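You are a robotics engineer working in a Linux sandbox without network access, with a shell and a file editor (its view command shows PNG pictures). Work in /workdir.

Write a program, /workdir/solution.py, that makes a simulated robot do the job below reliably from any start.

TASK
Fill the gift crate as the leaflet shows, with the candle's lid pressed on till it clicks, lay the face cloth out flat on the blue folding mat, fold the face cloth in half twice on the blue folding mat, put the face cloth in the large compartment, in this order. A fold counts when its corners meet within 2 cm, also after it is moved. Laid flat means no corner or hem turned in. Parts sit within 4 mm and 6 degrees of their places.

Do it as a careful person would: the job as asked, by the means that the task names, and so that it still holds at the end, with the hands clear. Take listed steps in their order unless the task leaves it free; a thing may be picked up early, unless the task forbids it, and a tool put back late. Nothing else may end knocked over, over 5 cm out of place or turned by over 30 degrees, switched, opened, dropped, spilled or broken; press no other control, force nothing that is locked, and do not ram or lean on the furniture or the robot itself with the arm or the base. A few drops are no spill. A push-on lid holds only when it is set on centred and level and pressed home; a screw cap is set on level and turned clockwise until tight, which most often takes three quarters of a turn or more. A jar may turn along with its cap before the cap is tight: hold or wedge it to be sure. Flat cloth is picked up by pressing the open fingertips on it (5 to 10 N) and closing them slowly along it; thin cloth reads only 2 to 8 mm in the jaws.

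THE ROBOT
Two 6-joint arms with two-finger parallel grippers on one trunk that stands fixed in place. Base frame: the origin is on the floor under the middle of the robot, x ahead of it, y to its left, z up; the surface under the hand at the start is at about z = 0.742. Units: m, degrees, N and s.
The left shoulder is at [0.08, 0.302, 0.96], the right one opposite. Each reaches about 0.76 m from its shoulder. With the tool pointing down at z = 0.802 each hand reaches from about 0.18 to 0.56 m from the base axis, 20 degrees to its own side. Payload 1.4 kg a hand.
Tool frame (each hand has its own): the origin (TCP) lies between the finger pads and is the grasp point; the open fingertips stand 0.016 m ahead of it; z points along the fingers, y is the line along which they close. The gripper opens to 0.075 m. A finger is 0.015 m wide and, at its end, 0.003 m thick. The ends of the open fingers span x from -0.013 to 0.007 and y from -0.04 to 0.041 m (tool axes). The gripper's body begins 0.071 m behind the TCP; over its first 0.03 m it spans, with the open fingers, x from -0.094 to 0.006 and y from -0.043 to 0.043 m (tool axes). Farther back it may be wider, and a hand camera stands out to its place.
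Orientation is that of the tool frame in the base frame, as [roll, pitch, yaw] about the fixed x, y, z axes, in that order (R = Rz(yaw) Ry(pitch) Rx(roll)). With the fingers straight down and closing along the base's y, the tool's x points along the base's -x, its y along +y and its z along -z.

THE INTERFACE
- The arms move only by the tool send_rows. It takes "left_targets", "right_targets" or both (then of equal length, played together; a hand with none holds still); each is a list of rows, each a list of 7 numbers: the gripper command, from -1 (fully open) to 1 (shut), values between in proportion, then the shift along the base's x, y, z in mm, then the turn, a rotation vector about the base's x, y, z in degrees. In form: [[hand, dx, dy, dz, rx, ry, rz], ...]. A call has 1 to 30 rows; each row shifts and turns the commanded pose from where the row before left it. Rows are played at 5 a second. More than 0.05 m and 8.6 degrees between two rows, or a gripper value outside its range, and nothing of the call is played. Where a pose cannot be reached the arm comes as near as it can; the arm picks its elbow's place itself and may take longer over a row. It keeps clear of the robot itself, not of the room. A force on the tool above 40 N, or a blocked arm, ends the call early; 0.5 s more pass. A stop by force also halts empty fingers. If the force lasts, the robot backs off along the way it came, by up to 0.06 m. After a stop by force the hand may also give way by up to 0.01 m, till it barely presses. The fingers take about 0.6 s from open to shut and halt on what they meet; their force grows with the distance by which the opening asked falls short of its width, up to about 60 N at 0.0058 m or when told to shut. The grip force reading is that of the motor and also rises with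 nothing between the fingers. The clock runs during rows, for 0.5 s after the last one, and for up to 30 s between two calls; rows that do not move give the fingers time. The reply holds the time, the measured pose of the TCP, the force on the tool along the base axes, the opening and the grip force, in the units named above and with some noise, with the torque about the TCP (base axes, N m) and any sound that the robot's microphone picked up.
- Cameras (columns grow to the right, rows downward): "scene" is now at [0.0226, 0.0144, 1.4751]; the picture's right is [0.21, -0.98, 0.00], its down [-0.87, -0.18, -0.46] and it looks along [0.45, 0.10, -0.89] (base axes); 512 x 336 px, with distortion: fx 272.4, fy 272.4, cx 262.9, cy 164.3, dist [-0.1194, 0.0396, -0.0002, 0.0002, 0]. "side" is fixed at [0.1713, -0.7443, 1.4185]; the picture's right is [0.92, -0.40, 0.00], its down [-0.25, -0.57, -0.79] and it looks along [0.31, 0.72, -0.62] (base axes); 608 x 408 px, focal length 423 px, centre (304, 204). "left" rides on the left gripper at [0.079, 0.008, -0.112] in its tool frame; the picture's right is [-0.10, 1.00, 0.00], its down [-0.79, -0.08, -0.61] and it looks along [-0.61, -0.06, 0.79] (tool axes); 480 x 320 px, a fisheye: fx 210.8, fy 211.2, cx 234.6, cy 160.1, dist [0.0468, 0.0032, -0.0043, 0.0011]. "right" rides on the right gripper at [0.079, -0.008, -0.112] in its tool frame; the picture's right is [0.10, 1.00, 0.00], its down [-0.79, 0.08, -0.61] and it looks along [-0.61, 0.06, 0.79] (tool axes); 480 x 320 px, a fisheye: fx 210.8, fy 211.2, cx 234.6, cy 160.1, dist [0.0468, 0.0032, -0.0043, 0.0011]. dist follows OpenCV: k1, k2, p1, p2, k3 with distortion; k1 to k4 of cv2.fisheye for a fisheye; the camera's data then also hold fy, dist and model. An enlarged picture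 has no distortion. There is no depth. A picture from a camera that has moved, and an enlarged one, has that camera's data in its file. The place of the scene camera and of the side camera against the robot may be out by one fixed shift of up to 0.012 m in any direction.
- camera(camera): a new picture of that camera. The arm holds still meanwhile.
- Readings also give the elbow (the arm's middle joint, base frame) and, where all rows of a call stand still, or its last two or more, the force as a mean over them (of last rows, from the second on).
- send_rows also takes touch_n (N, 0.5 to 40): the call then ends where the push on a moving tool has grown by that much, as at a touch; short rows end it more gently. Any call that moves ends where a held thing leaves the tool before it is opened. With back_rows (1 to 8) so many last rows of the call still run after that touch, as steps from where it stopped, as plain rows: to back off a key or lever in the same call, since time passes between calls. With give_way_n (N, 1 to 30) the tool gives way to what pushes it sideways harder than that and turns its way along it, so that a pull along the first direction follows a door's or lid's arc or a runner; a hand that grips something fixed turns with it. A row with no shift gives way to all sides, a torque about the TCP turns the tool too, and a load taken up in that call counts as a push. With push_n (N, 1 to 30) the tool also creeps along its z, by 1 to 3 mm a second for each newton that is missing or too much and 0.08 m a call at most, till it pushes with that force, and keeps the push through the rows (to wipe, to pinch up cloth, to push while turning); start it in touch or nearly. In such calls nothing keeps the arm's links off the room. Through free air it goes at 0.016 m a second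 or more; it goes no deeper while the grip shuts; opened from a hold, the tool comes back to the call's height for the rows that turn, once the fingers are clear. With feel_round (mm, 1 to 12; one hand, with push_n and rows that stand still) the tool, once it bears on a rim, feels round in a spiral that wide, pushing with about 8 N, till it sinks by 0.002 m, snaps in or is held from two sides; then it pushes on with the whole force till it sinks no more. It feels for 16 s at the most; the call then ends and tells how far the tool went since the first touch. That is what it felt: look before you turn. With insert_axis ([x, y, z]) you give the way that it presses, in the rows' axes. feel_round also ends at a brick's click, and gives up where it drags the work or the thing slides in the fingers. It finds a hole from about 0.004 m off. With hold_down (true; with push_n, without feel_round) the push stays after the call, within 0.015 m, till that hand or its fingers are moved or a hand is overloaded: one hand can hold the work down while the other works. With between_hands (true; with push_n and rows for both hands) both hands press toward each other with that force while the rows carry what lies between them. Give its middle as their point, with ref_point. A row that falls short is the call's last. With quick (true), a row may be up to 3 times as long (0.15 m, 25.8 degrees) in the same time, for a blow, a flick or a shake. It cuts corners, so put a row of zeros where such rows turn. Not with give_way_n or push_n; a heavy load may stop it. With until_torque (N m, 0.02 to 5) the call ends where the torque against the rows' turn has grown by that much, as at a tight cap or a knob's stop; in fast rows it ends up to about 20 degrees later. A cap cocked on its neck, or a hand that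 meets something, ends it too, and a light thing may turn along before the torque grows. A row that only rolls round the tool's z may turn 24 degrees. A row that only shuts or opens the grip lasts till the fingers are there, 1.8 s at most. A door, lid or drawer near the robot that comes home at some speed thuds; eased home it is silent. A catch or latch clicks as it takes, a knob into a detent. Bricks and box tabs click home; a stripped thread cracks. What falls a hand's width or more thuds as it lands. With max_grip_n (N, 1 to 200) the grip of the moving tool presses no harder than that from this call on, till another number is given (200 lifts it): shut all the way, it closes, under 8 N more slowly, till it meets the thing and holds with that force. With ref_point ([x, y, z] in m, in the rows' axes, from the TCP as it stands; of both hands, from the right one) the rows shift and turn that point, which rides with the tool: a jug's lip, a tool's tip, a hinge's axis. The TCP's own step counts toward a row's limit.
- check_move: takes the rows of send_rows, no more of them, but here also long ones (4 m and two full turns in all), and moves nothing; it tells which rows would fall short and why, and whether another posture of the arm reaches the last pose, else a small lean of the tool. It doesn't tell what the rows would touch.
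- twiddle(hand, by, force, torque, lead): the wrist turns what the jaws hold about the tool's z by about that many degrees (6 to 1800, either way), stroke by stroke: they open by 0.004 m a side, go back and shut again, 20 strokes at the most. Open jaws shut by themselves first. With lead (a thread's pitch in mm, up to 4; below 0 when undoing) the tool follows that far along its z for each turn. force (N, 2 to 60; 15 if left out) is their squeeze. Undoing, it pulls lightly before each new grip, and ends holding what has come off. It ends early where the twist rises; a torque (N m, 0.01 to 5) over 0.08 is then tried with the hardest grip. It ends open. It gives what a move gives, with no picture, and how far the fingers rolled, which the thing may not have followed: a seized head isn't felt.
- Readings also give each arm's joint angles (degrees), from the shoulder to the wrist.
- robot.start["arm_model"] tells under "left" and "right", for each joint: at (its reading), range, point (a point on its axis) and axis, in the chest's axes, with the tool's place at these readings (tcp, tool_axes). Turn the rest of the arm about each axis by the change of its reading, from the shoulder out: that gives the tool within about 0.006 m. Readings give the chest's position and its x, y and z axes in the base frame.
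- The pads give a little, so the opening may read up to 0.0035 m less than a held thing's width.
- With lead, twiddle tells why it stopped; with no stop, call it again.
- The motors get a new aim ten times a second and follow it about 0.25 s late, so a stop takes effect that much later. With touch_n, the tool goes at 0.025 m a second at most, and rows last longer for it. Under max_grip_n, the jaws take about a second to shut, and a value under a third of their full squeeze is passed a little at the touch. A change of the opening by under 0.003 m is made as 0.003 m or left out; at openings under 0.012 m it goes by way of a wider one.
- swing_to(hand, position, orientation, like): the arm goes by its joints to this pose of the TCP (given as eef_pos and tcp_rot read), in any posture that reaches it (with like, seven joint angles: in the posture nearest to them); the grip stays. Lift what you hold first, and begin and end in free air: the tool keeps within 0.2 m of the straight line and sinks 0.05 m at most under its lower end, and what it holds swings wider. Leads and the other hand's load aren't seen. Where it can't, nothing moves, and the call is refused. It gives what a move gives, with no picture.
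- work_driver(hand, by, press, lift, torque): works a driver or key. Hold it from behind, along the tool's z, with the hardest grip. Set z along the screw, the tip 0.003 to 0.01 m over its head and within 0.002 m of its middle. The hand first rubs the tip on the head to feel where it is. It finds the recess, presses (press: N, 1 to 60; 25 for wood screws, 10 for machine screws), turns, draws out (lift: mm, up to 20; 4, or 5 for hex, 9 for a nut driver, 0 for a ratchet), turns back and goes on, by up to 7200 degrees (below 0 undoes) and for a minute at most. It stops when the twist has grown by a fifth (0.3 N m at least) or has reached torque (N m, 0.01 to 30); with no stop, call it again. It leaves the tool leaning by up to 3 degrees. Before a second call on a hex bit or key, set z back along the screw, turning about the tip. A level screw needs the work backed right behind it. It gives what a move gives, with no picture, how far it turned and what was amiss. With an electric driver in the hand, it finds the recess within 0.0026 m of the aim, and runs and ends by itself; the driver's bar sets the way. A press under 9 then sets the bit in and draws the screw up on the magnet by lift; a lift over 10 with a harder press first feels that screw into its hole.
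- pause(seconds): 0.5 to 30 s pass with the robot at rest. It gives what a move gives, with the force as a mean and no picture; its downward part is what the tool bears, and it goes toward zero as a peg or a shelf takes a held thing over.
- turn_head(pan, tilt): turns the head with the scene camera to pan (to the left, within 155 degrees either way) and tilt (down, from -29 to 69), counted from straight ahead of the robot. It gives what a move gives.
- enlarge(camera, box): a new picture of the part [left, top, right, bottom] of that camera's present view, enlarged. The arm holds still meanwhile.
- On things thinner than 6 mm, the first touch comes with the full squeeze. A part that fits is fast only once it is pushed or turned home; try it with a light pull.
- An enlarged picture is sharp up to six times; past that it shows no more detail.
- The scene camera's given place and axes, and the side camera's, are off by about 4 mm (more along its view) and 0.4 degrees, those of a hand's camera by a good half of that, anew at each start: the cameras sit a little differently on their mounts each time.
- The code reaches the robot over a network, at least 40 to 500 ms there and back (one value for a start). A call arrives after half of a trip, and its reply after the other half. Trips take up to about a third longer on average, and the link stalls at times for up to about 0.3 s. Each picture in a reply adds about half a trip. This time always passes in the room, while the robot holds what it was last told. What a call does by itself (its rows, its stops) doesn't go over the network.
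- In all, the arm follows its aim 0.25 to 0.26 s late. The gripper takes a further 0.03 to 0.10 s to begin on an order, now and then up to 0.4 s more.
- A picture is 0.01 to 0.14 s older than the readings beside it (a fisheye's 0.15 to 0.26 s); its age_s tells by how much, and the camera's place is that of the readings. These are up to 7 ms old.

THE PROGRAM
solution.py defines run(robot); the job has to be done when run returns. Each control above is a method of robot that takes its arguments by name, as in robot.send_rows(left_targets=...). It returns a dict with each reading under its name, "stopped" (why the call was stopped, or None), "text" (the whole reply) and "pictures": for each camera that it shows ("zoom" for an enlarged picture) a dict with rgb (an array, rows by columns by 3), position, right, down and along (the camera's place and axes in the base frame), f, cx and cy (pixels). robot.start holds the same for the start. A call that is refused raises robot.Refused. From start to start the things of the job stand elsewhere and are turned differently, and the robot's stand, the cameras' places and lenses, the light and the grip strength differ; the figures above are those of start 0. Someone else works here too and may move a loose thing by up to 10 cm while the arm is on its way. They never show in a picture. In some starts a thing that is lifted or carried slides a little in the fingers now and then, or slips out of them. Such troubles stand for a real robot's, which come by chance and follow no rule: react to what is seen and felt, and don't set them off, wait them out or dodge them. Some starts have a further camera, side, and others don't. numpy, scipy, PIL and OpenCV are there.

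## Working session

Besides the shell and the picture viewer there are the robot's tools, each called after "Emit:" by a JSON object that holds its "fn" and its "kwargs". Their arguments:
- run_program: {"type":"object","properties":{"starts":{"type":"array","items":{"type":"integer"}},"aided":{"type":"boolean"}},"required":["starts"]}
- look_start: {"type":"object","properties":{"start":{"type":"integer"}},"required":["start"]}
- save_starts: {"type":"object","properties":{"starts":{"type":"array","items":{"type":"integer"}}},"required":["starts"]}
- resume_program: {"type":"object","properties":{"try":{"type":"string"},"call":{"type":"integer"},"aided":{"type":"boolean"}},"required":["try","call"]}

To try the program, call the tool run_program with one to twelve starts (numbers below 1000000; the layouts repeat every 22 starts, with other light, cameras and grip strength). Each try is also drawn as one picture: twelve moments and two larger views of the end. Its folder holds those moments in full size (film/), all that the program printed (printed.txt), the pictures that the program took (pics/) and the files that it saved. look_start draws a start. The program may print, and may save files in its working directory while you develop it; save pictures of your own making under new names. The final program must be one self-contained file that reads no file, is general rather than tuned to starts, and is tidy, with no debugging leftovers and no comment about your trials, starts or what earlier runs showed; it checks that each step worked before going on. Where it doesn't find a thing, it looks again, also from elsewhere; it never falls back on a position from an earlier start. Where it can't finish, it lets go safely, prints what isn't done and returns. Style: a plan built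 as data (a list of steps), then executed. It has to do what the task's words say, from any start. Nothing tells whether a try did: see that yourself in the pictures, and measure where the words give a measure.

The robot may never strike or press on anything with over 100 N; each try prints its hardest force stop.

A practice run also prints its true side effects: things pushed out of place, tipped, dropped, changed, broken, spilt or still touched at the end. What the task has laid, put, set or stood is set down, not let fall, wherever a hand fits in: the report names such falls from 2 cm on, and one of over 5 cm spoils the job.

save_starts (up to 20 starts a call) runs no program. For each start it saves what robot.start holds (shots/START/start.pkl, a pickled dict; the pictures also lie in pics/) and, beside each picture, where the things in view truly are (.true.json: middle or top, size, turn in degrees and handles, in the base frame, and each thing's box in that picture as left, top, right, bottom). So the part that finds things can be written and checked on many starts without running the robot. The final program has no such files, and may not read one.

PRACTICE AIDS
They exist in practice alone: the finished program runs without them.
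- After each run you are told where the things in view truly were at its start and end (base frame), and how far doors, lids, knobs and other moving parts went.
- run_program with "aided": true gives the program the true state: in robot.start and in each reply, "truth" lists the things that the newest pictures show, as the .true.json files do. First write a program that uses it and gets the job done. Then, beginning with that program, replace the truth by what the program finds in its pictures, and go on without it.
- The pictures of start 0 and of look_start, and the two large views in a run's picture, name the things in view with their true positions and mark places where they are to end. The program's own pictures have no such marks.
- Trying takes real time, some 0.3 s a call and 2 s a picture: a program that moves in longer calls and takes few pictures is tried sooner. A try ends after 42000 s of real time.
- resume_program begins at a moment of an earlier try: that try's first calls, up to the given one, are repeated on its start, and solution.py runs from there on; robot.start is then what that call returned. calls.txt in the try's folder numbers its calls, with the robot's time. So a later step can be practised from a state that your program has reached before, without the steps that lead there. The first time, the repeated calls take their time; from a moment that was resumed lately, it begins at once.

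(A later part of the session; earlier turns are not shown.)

```bash
cd /workdir && ls && cat dev/x.py && cat dev/stub.py && cat dev/drops.py
```

```text
dev
pics
runs
shots
solution.py
src
src_014
src_015
src_016
src_017
src_018
src_019
src_020
src_021
src_022
src_023
src_024
src_029
src_030
src_031
src_032
src_034
src_035
src_037
src_038
start0
view
from drops import *
SETS=[{'insert':1,'bath salts':1,'lotion':1},{'lip balm':1,'candle':1,'bath salts':1},{'insert':1,'shower gel':1,'candle':1,'lid':1}]
@trial
def run(rec):
    b,k=start(rec,900,14); arm_drops(rec,b,dict(SETS[START%3]),.6)
    rec.wrap(S.Packer,'advance',pre=lambda k,p:(lies(rec,p.name),save_state(rec,b)))
    rec.wrap(S.Packer,'free_hands',pre=lambda k:save_state(rec,b))
    for n in('divider','insert'): k.pack(n)
    b.survey()
    for n in S.GIFTS+('lid',): k.pack(n)
    k.confirm()
import sys; sys.path.insert(0,'/workdir/dev')
from x import run
"""practice drops: opens the jaws at a random row of a carry"""
from clothlog import *
FINAL=[]
def arm_drops(rec,b,drops,p=.6,seed=0):
    rng=np.random.default_rng(START+seed); orig=S.Rig.call; seen={}
    def call(rig,control,**k):
        for h,a in rig.arms.items():
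            rows=k.get(h+'_targets') if control=='send_rows' else None
            if rows and a.load and drops.get(a.load.name,0)>0 and len(rows)>=7 and np.abs(np.array(rows)[:,1:3].sum(0)).max()>50:
                n=a.load.name
                if FINAL[0]() or rng.random()<p:
                    drops[n]-=1; i=rng.integers(2,max(3,min(len(rows)-3,16))); g=max(-1,1-2*(a.opening+.007)/.075)
                    k={key:[list(r) for r in v[:i+3]] if key.endswith('targets') else v for key,v in k.items()}
                    for r in k[h+'_targets'][i:]: r[0]=g
                    orig(rig,control,**k); reply=orig(rig,'send_rows',**{h+'_targets':[[1,0,0,0,0,0,0]]*3})
                    rec.log('DROP',n,h,'row',i,'of',len(rows),'at',a.pose.p.round(3)); return {**reply,'stopped':'the held thing left the tool'}
        return orig(rig,control,**k)
    S.Rig.call=call
def start(rec,seconds=900,troubles=20):
    b=begin(rec,seconds,troubles); k=S.Packer(b); FINAL[:]=[lambda:k.carry is not None and k.carry.final]
    if rec.start['clock']<1: b.calibrate(); b.survey()
    return b,k
def lies(rec,n):
    t=rec.truth[NAMES[n]]; c=rec.truth['gift crate']['centre']
    rec.log('LIES',n,'rel crate',((np.array(t['centre'])-(c[0],c[1],.74))*1000).round(),'yaw',t['yaw'],'tilt',t['tilt'],t['foot_top_z'])
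```

```bash
cd /workdir && wc src/*.py && cat src/g_crate.py
```

```text
   211    881   7479 src/a_geom.py
   242   1245  10634 src/b_view.py
   374   2573  19967 src/c_parts.py
   248   1286  11874 src/d_rig.py
   364   2815  20216 src/e_plan.py
   178   1038   9223 src/f_bench.py
   399   2508  22134 src/g_crate.py
   134    977   7989 src/h_outline.py
   505   3264  26419 src/i_cloth.py
    51    257   2140 src/j_main.py
  2706  16844 138075 total


# ---------------------------------------------------------------- filling the crate

@dataclass
class Fit:
    """Where a part belongs in its host's frame, how deep its seat is, how the hand may be tilted, the way in,
    and the force in newtons that presses it home.

    Each point of the way says how far the part's low edge is ahead of the side of the mouth and how deep in it,
    in millimetres, and the part's slant and yaw in degrees. The low edge dips in short of that side and is pushed
    against it, which the soft wrist allows; then the part is brought level.
    """
    host: str
    place: Pose
    depth: float
    tilts: tuple
    way: tuple
    force: float = 8


FITS = {
    "divider": Fit("crate", level((0.066, 0, CRATE_FLOOR), 90), 0.040, (-20, 30),
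                   ((-2, 6, 5, 0), (6, 7, 5, 0), (6, 9, 1.5, 0), (6, 10, -1, 0),
                    (6, 11, -1.5, 1.2), (6, 12, -2, -1.2), (3, 15, -1, 0))),
    "insert": Fit("crate", level((0.1022, 0, CRATE_FLOOR), -90), 0.040, (0, 45),
                  ((-4, 6, 5, 0), (4, 7, 5, 0), (4, 9, 1.5, 0), (3, 13, -1, 0))),
    "lid": Fit("candle", Pose((0, 0, 0.0365)), 0.0075, (15, 35), ((-3, 3.5, -12, 0), (1, 4.5, -12, 0), (2, 4.5, -4, 0), (1, 5.5, 0, 0)), 28),
    **{name: Fit("insert", Pose((x / 1000, 0, 0.012)), 0.014, (30, 40),
                 ((-0.15 * radius, 3.5, 18, 0), (2, 5.5, 18, 0), (3, 5.5, 18, 0), (3, 8, 0, 0)), 28 if name == "candle" else 8)
       for name, (x, radius) in HOLES.items()}}

GRIP_FORCE = 40
CRATE_LEEWAY = 0.043


class Packer:
    """Puts the parts in their places. The right hand seats them; what it can't take as it lies goes by way of the mat."""

    def __init__(self, bench):
        self.bench, self.rig, self.parts = bench, bench.rig, bench.parts
        self.presses = self.slides = self.failures = 0
        self.crate_spot = self.carry = None

    def pack(self, name):
        part, trouble = self.parts[name], None
        self.crate_spot = self.crate_spot or self.parts["crate"].pose
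        self.rig.snapped, self.presses, self.slides, self.failures = False, 0, 0, 0
        for _ in range(20):
            try:
                if trouble:
                    self.free_hands()
                    self.bench.find(self.parts["crate"])
                    self.bench.find(part, self.goal(part), mistrust=0.04 * min(self.failures - 1, 4))
                trouble = None
                if not self.is_home(part):
                    self.advance(part)
                if self.is_home(part):
                    part.seated_in = self.parts[FITS[name].host]
                    if part.round:
                        part.pose = self.goal(part).at_height(part.pose.p[2])
                    return
            except Failed as failure:
                trouble, self.failures = failure, self.failures + 1
                print(f"{name}: {trouble}")
        raise trouble or Failed(f"the {name} does not sit in its place")

    def goal(self, part):
        fit = FITS[part.name]
        return self.parts[fit.host].pose @ fit.place

    def entering(self, part, goal, onward, ahead, dip, slant, yaw=0):
        """The part's pose at a point of its way into the goal."""
        fit = FITS[part.name]
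        turn = about(UP, yaw) @ about(np.cross(UP, onward), slant)
        edge = onward * part.half[0] * np.sign(fit.way[0][2])
        return Pose(goal.p + (fit.depth - dip / 1000) * UP + ahead / 1000 * onward + edge - turn @ edge, turn @ goal.R)

    def entries(self, part, goal):
        """The part's poses right over the goal, ready to enter it with one or the other end first."""
        ways = [self.parts["crate"].pose.R[:, 0]] * 2 if part.round else [goal.R[:, 0], -goal.R[:, 0]]
        return stack([self.entering(part, goal, onward, 0, -10, FITS[part.name].way[0][2]) for onward in ways])

    def is_home(self, part):
        off, top = self.goal(part).inv() @ part.pose, 2 * part.middle
        if part.name == "lid":
            return self.rig.snapped and norm(off.p) < 0.009
        turn = 0 if part.round else abs(wrap(off.yaw, 180 if part.name == "divider" else 360))
        return norm(off(top) - top) < 0.0045 and abs(off.p[2]) < 0.0035 and max(off.lean, turn) < 4

    def stages(self, part):
        """Poses on a free spot of the mat that both hands reach well."""
        mat, things = self.bench.mat, self.bench.things(part)
        spots = mat([(x, y, 0) for x in np.arange(-0.11, 0.1, 0.02) for y in np.arange(-0.1, 0.1, 0.02)])
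        room = np.min([thing.distance(spots + 0.01 * UP) for thing in things], 0)
        spot = spots[np.argmin(norm(spots[:, :2] - (0.37, 0)) - 3 * np.minimum(room, 0.11))]
        poses = [level(spot, yaw) for yaw in ([0] if part.round else range(0, 360, 60))]
        if part.round and part.fallen:
            poses += [part.resting(spot, pose.R) for pose in resting_poses(part, True)[::4]]
        return poses

    def advance(self, part):
        """Takes the part one stretch toward its place, or first slides what is out of reach nearer."""
        bench, fit, crate = self.bench, FITS[part.name], self.parts["crate"]
        off = self.goal(part).inv() @ part.pose
        # the candle sits so tight that pulling it out again would take the insert along
        if part.round and norm(off.p[:2]) < 0.005 and off.p[2] < 0.7 * fit.depth and (self.presses < 2 or part.name == "candle"):
            self.press(part)
            return
        planner = Planner(part, bench.arms, bench.things(part), self.failures)
        if self.slide(crate, partial(self.cost_with_crate_at, part)) or self.slide(part, planner.cost_to_take):
            return
        if part.fallen and not part.round:
            self.stand_up(part, planner.hand_over())
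            return
        goal = self.goal(part)
        carry = self.carry = planner.carry(goal, self.entries(part, goal), fit.tilts, self.stages(part))
        if carry is None:
            self.drag(part)
            return
        self.pick(part, carry)
        self.presses = self.failures = 0
        if carry.final:
            self.seat(carry.arm, self.parts[fit.host].pose.inv() @ carry.place)
        else:
            self.set_down(carry.arm, carry.place)

    def cost_with_crate_at(self, part, pose):
        """How hard it is to seat the part with the crate at this pose. At full stretch a hand presses outward as well as down."""
        crate, arm = self.parts["crate"], self.bench.arms["right"]
        moved, candle = pose.p - self.crate_spot.p, pose @ FITS["insert"].place @ FITS["candle"].place
        if norm(moved) > CRATE_LEEWAY and pose is not crate.pose:
            return np.inf
        cost = pose.angle_to(crate.pose) / 3 + 200 * max(0, moved[1]) + 300 * max(0, norm((candle.p - arm.chain.base)[:2]) - 0.535)
        if part.name == "divider":
            goal = pose @ FITS[part.name].place
            cost += Planner(part, self.bench.arms, []).rate("right", goal, self.entries(part, goal))[0].min()
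        return cost

    def approach(self, arm, part, grip, width):
        """Brings the hand over the grip and finds the part anew with the hand's own camera."""
        tool = part.pose @ grip
        centres, radii, _ = HAND_BALLS[arm.hand]
        rise = part.pose(part.hull)[:, 2].max() + 0.015 - (tool(centres)[:, 2] - radii).min()
        self.bench.hover(arm, tool.raised(max(rise, 0.03)), width)
        view = self.rig.look(arm.hand, part.pose(part.hull) if part.round else None, 0.02)
        askew = np.abs(part.pose.R[2]).max() < 0.998
        leeway = doubt(4, 4 if part.round or askew else 2, 3 if askew else 0.3, 2 * part.shows_yaw(part.pose))
        if not self.bench.accept(part, track(view, part, part.pose, leeway, self.bench.things())):
            raise Failed(f"the {part.name} is no longer where it was")
        tool = part.pose @ grip
        self.rig.guide(arm, [tool.raised(max(rise - 0.01, 0.02)), tool], ease=3)
        if norm(arm.pose.p - tool.p) > 0.007:
            raise Failed(f"the hand did not get to the {part.name}")

    def slide(self, part, cost_at):
        """Draws the part over the table with shut fingertips, if that brings it into easier reach."""
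        mat = Part("mat", "mat", [box(*1000 * MAT_HALF, (-5, 0))], pose=self.bench.mat)
        plan = plan_slide(part, self.bench.arms, self.bench.things(part) + [mat], cost_at, 3 * max(0.3, 1 + self.slides - self.failures))
        if plan is None:
            return False
        self.slides += 1
        arm, tool, shift, end = plan
        self.approach(arm, part, part.pose.inv() @ tool, 0.0)
        tool, way, steps = arm.aim, unit(shift), np.arange(0.003, 0.03, 0.001)
        gaps = hand_clearance(arm, stack([tool.shifted((step - 0.003) * way) for step in steps]), 0, [part])[0]
        bearing_down = tool.raised(-HOOKS[part.name][2])
        drawn = bearing_down.shifted(shift + steps[np.argmax(gaps <= 0)] * way)
        self.rig.guide(arm, [bearing_down, drawn], 0.03 if part.round else 0.07, rows=2)
        short, eased = np.clip((drawn.p - arm.pose.p) @ way, 0, 0.015), drawn.shifted(-0.006 * way)
        self.rig.guide(arm, [drawn.shifted(short * way)] * 2 + [eased, eased.at_height(tool.p[2] + 0.035)], 0.07, rows=2)
        start = part.pose
        self.bench.settle(part, end)
        self.bench.find(part, start)
        return True

    def drag(self, part):
        """Shuts the jaws on a fallen part, even askew, and drags it toward the free spot of the mat."""
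        plan = part.round and plan_drag(part, self.bench.arms, self.bench.things(part), self.stages(part)[0].p)
        if not plan:
            raise Failed(f"there is no way to take the {part.name} as it lies")
        arm, width, tool, shift = plan
        self.approach(arm, part, part.pose.inv() @ tool, width)
        self.rig.grip({arm.hand: 0.0}, max_grip_n=GRIP_FORCE)
        self.rig.guide(arm, [arm.aim.raised(0.003), arm.aim.shifted(shift + 0.003 * UP)], 0.07, ease=2)
        self.rig.grip({arm.hand: width})
        self.rig.guide(arm, arm.aim.raised(0.05))
        self.bench.settle(part, part.pose.shifted(shift))
        self.bench.find(part)

    def stand_up(self, part, carries):
        """Takes up the fallen divider or insert, passes it to the other hand in the air, and stands it on the mat."""
        if carries is None:
            raise Failed(f"there is no way to take the {part.name} as it lies")
        bench, (giving, taking) = self.bench, carries
        giver, taker = giving.arm, taking.arm
        self.carry = replace(giving, place=Pose(R=about(EX, roll_of(part))))
        self.pick(part, replace(giving, grip=giving.grip.shifted(-0.003 * part.pose.R[2])))
        bench.hover(giver, giving.place @ giver.held.inv())
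        self.measure_load(giver, self.rig.look(giver.hand), 3, slack=3)
        self.rig.guide(giver, giving.place @ giver.held.inv(), ease=2)
        part.pose = giver.pose @ giver.held
        tool = part.pose @ taking.grip
        bench.travel({giver.hand: giver.aim, taker.hand: tool.shifted(-0.06 * tool.R[:, 2])}, {taker.hand: min(taking.hold.width + 0.039, FULL_OPENING)})
        self.rig.guide(taker, tool, ease=3)
        self.seize(part, taking)
        self.carry, giver.load = taking, None
        self.rig.grip({giver.hand: FULL_OPENING})
        self.rig.guide(giver, giver.aim.shifted(-0.05 * giver.aim.R[:, 2]))
        bench.travel({taker.hand: taker.aim})
        self.put_aside(taker)
        bench.find(part)

    def pick(self, part, carry):
        self.approach(carry.arm, part, carry.grip, carry.hold.width + carry.hold.spare)
        self.seize(part, carry)

    def seize(self, part, carry):
        arm, hold = carry.arm, carry.hold
        self.rig.grip({arm.hand: 0.0}, max_grip_n=GRIP_FORCE)
        if not max(hold.width - 0.008, 0.0015) < arm.opening < hold.width + 0.004:
            raise Failed(f"the jaws did not close on the {part.name}")
        # the jaws centre the part and turn it square to themselves
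        slack = (part.pose @ carry.grip).twist_to(arm.pose) * (1, 0, 1, 0, 1, 0)
        arm.load, arm.held = part, carry.grip.nudged(slack).inv()

    def measure_load(self, arm, view, leeway, slack=0.8, aloft=True):
        """Finds how the load truly lies in the jaws. It can slide along the pads and turn about their normal, aloft even by much."""
        part, axes = arm.load, arm.pose.R
        if arm.opening < 0.0015:
            raise Failed(f"the {part.name} has slipped out of the jaws")
        guess = arm.pose @ arm.held
        swing = np.r_[np.cross(axes[:, 1], guess(part.middle) - arm.pose.p), axes[:, 1]] * np.radians(1)
        freedoms = np.array([np.r_[axes[:, 0], 0, 0, 0] / 1000, np.r_[axes[:, 2], 0, 0, 0] / 1000, swing])
        slack = doubt(slack, slack, 0.6 * slack, 0 if part.round else slack)

        def fitted(sizes, sag=0, turn=0):
            start = displaced(part, guess, np.r_[-sag * axes[2, ::2], turn] @ freedoms)
            return track(view, part, start, freedoms.T @ np.diag(np.square(sizes)) @ freedoms + slack, self.bench.things())

        near, far = fitted(np.multiply(leeway, (1, 1, 1.5))), fitted(np.minimum(np.multiply(leeway, (3, 3, 9)), 9))
        if aloft and leeway and max(near.quality, far.quality) < (0.63 if part.round else 0.56):
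            far = best_of(fitted((3, 3, 5), sag, turn) for sag in (0, 9, 18) for turn in range(-24, 25, 12))
        sighting = far if far.quality > near.quality + 0.12 else near
        if sighting.quality > 0.4:
            arm.held = arm.pose.inv() @ sighting.pose
        part.pose = arm.pose @ arm.held

    def sight(self, arm, place, leeway, host=None, aloft=True):
        """Measures the load in the jaws, and the host under it. Returns whether the host is where it was."""
        part, things, found = arm.load, self.bench.things(), True
        hull = (arm.pose @ arm.held)(part.hull)
        around = place.p + np.array([(x, y, 0.012) for x in (-0.025, 0.025) for y in (-0.045, 0.045)])
        view = self.rig.look(arm.hand, np.r_[hull, around] if part.round else None, 0.01)
        edge_on = part.name == "divider"
        self.measure_load(arm, view, 0 if edge_on else leeway, aloft=aloft)
        if host:
            uncertainty = doubt(1.5 * leeway, 0.75 * leeway, 0.2, 0 if host.round else leeway / 2)
            sighting = track(view, host, host.pose, uncertainty, things)
            if sighting.quality < SURE:
                farther = track(view, host, host.pose, uncertainty + doubt(5, 0, 2 * host.round, 0), things)
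                sighting = farther if farther.quality > max(sighting.quality, LIKELY) + 0.12 else sighting
            found = sighting.quality > LIKELY
            if found:
                crate = self.parts["crate"]
                self.bench.settle(crate, crate.pose.shifted(sighting.pose.p - host.pose.p))
                self.bench.settle(host, sighting.pose)
        if edge_on:
            view = self.rig.look("scene", np.r_[hull, place(part.hull)], 0.04)
            if host and found:
                view.pose = host.pose @ track(view, host, host.pose, doubt(2, 0, 0, 0.5), things).pose.inv() @ view.pose
            self.measure_load(arm, view, max(leeway, 1.5), 0.3 if host else 1.5, aloft)
        return found

    def set_down(self, arm, place):
        self.bench.hover(arm, place.raised(0.02) @ arm.held.inv())
        self.sight(arm, place, 1.5)
        self.rig.guide(arm, [place.raised(height) @ arm.held.inv() for height in (0.012, -0.0005)], 0.05, ease=2)
        self.let_go(arm)

    def let_go(self, arm):
        """Opens the jaws as far as there is room, and rises clear of what they held."""
        part, tool = arm.load, arm.pose
        part.pose, arm.load = tool @ arm.held, None
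        widths = np.minimum(arm.opening + np.array([0.016, 0.012, 0.009, 0.006]), FULL_OPENING)
        things = self.bench.things() if part.holes else self.bench.things(part)
        room = hand_clearance(arm, stack([tool] * len(widths)), widths, things)[0]
        self.rig.grip({arm.hand: widths[np.argmax(np.minimum(room, 0.001))]})
        self.rig.guide(arm, tool.raised(part.pose(part.hull)[:, 2].max() + 0.01 - tool(TIP)[2]))

    def free_hands(self):
        """After a mishap: sets down what is still held, and lifts both hands clear."""
        self.rig.call("pause", seconds=0.5)
        for arm in self.bench.arms.values():
            if arm.load and arm.opening < 0.0015:
                arm.load.pose, arm.load = None, None
            if not arm.load and arm.width == 0:
                self.rig.grip({arm.hand: min(arm.opening + 0.012, FULL_OPENING)})
            if arm.pose.p[2] < 0.88:
                self.rig.move({arm.hand: arm.aim.raised(0.88 - arm.pose.p[2])}, 0.12)
            self.rig.take_bearings(arm)
        for arm in self.bench.arms.values():
            if arm.load:
                self.put_aside(arm)

    def put_aside(self, arm):
        """Sets the load down on the free spot of the mat, the same way up as it was to be carried."""
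        spot = self.stages(arm.load)[0].p
        places = stack([arm.load.resting(spot, about(UP, yaw) @ self.carry.place.R) for yaw in range(0, 360, 10)])
        costs = awkwardness(arm, places @ arm.held.inv(), arm.opening + 0.016, self.bench.things(arm.load), 0.02)
        self.set_down(arm, places[costs.argmin()])

    def seat(self, arm, place):
        """Lines the load up by eye over its place in the host's frame, and works it in from a slant."""
        part, fit, rig = arm.load, FITS[arm.load.name], self.rig
        host, rear = self.parts[fit.host], self.parts["crate"].pose.R[:, 0]
        onward = rear if part.round else (host.pose @ place).R[:, 0] * (1 if arm.held.R[0, 0] > 0 else -1)
        back, _, slant, _ = fit.way[0]

        def tool(*point):
            return self.entering(part, host.pose @ place, onward, *point) @ arm.held.inv()

        def sunk():
            self.sight(arm, host.pose @ place, 1 if part.round else 2, None if host.round else host, aloft=False)
            off = (host.pose @ place).inv() @ part.pose
            high = off.p[2] + (0 if part.round else np.abs(off.R[2, :2]) @ part.half[:2])
            return (fit.depth - high) * (norm(off.p[:2]) < 0.008)

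        self.bench.hover(arm, tool(back, -18, slant))
        if not self.sight(arm, host.pose @ place, 2, host):
            raise Failed(f"the {host.name} is no longer where it was")
        for attempt in range(6):
            last = stack([tool(0, 1000 * fit.depth - 3, 0)])
            if arm.margin(last)[0] < 0.3 or np.min(hand_clearance(arm, last, arm.opening, self.bench.things(part))) < -0.0035:
                raise Failed(f"the {part.name} has shifted too far in the jaws")
            aside = 0.0004 * attempt * direction(137 * attempt)
            for _ in range(3):
                rig.guide(arm, tool(back, -5, slant).shifted(aside), 0.06, ease=3)
                rig.come_to_rest(arm)
                self.sight(arm, host.pose @ place, 0.7, host)
                if norm((part.pose.p - tool(back, -5, slant)(arm.held.p) - aside)[:2]) < 0.0015:
                    break
            rig.guide(arm, [tool(*point).shifted(aside) for point in fit.way], 0.04, rows=2, rest=1)
            if sunk() > (0.002 if host.round else 0.003):
                bias = (0.0005 * onward + 0.0012 * rear) * (not host.round)
                rig.guide(arm, tool(0, 1000 * fit.depth + 1.5, 0).shifted(bias), 0.05, ease=2)
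                if sunk() > max(fit.depth - 0.006, 0.003):
                    break
            rig.guide(arm, arm.aim.raised(tool(0, -10, 0).p[2] - arm.aim.p[2]), 0.08, ease=2)
            self.sight(arm, host.pose @ place, 2, host)
        else:
            raise Failed(f"the {part.name} did not go in")
        self.let_go(arm)
        if host.round:
            self.press(part)
        else:
            self.inspect(part)

    def press(self, part):
        """Presses on the part's top with shut fingertips, toward its high side."""
        arm = self.bench.arms["right"]
        top = part.pose(2 * part.middle) - 0.07 * at_height(part.pose.R[:, 2], 0)
        out = bearing(top - arm.chain.base)
        axes = [attitude(out, tilt, roll) for tilt in range(10, 41, 5) for roll in range(-90, 91, 30)]
        tools = stack([Pose(top - R @ TIP, R) for R in axes])
        things = self.bench.things(part, self.parts["candle"])
        tool = tools[np.argmin(awkwardness(arm, tools.raised(-0.008), 0, things, 0.03) + 20 * tools.R[:, 2, 2])]
        self.approach(arm, part, part.pose.inv() @ tool, 0.0)
        tool = arm.aim
        self.rig.play({arm.hand: []}, 12, push_n=FITS[part.name].force + min(2 * self.presses, 2), insert_axis=[0, 0, -1])
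        self.presses += 1
        self.rig.move({arm.hand: arm.aim.at_height(tool.p[2] + 0.05)}, 0.1)
        self.rig.take_bearings(arm)
        self.inspect(part)

    def review(self, part):
        """Finds how the part and all that it sits in truly lie; returns whether the part shows."""
        guesses, lean = [level(at_height(part.pose.p, TABLE_Z), part.pose.yaw)], 0
        if part.name in FITS:
            self.review(self.parts[FITS[part.name].host])
            goal = self.goal(part)
            guesses, lean = ([guesses[0].at_height(goal.p[2])], 0) if part.seated_in else ([goal, part.pose], 1.5)
        if part.round and part.seated_in:
            return True
        return self.bench.accept(part, self.bench.close_look(part, guesses, doubt(2.5, lean, lean, 0 if part.round else 1)))

    def inspect(self, part):
        self.bench.travel({})
        if not self.review(part):
            raise Failed(f"the {part.name} is not seen in its place")

    def confirm(self):
        """Checks that all that was packed still shows in its place."""
        crate, things = self.parts["crate"], self.bench.things()
        self.bench.find(crate)
        view = self.rig.look("scene", crate.pose(crate.hull), 0.035)
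        astray = [part.name for part in map(self.parts.get, FITS) if track(view, part, part.pose, doubt(1.5, 1.5, 1, 0), things).quality < 0.33]
        if astray:
            raise Failed("out of place: " + ", ".join(astray))
```

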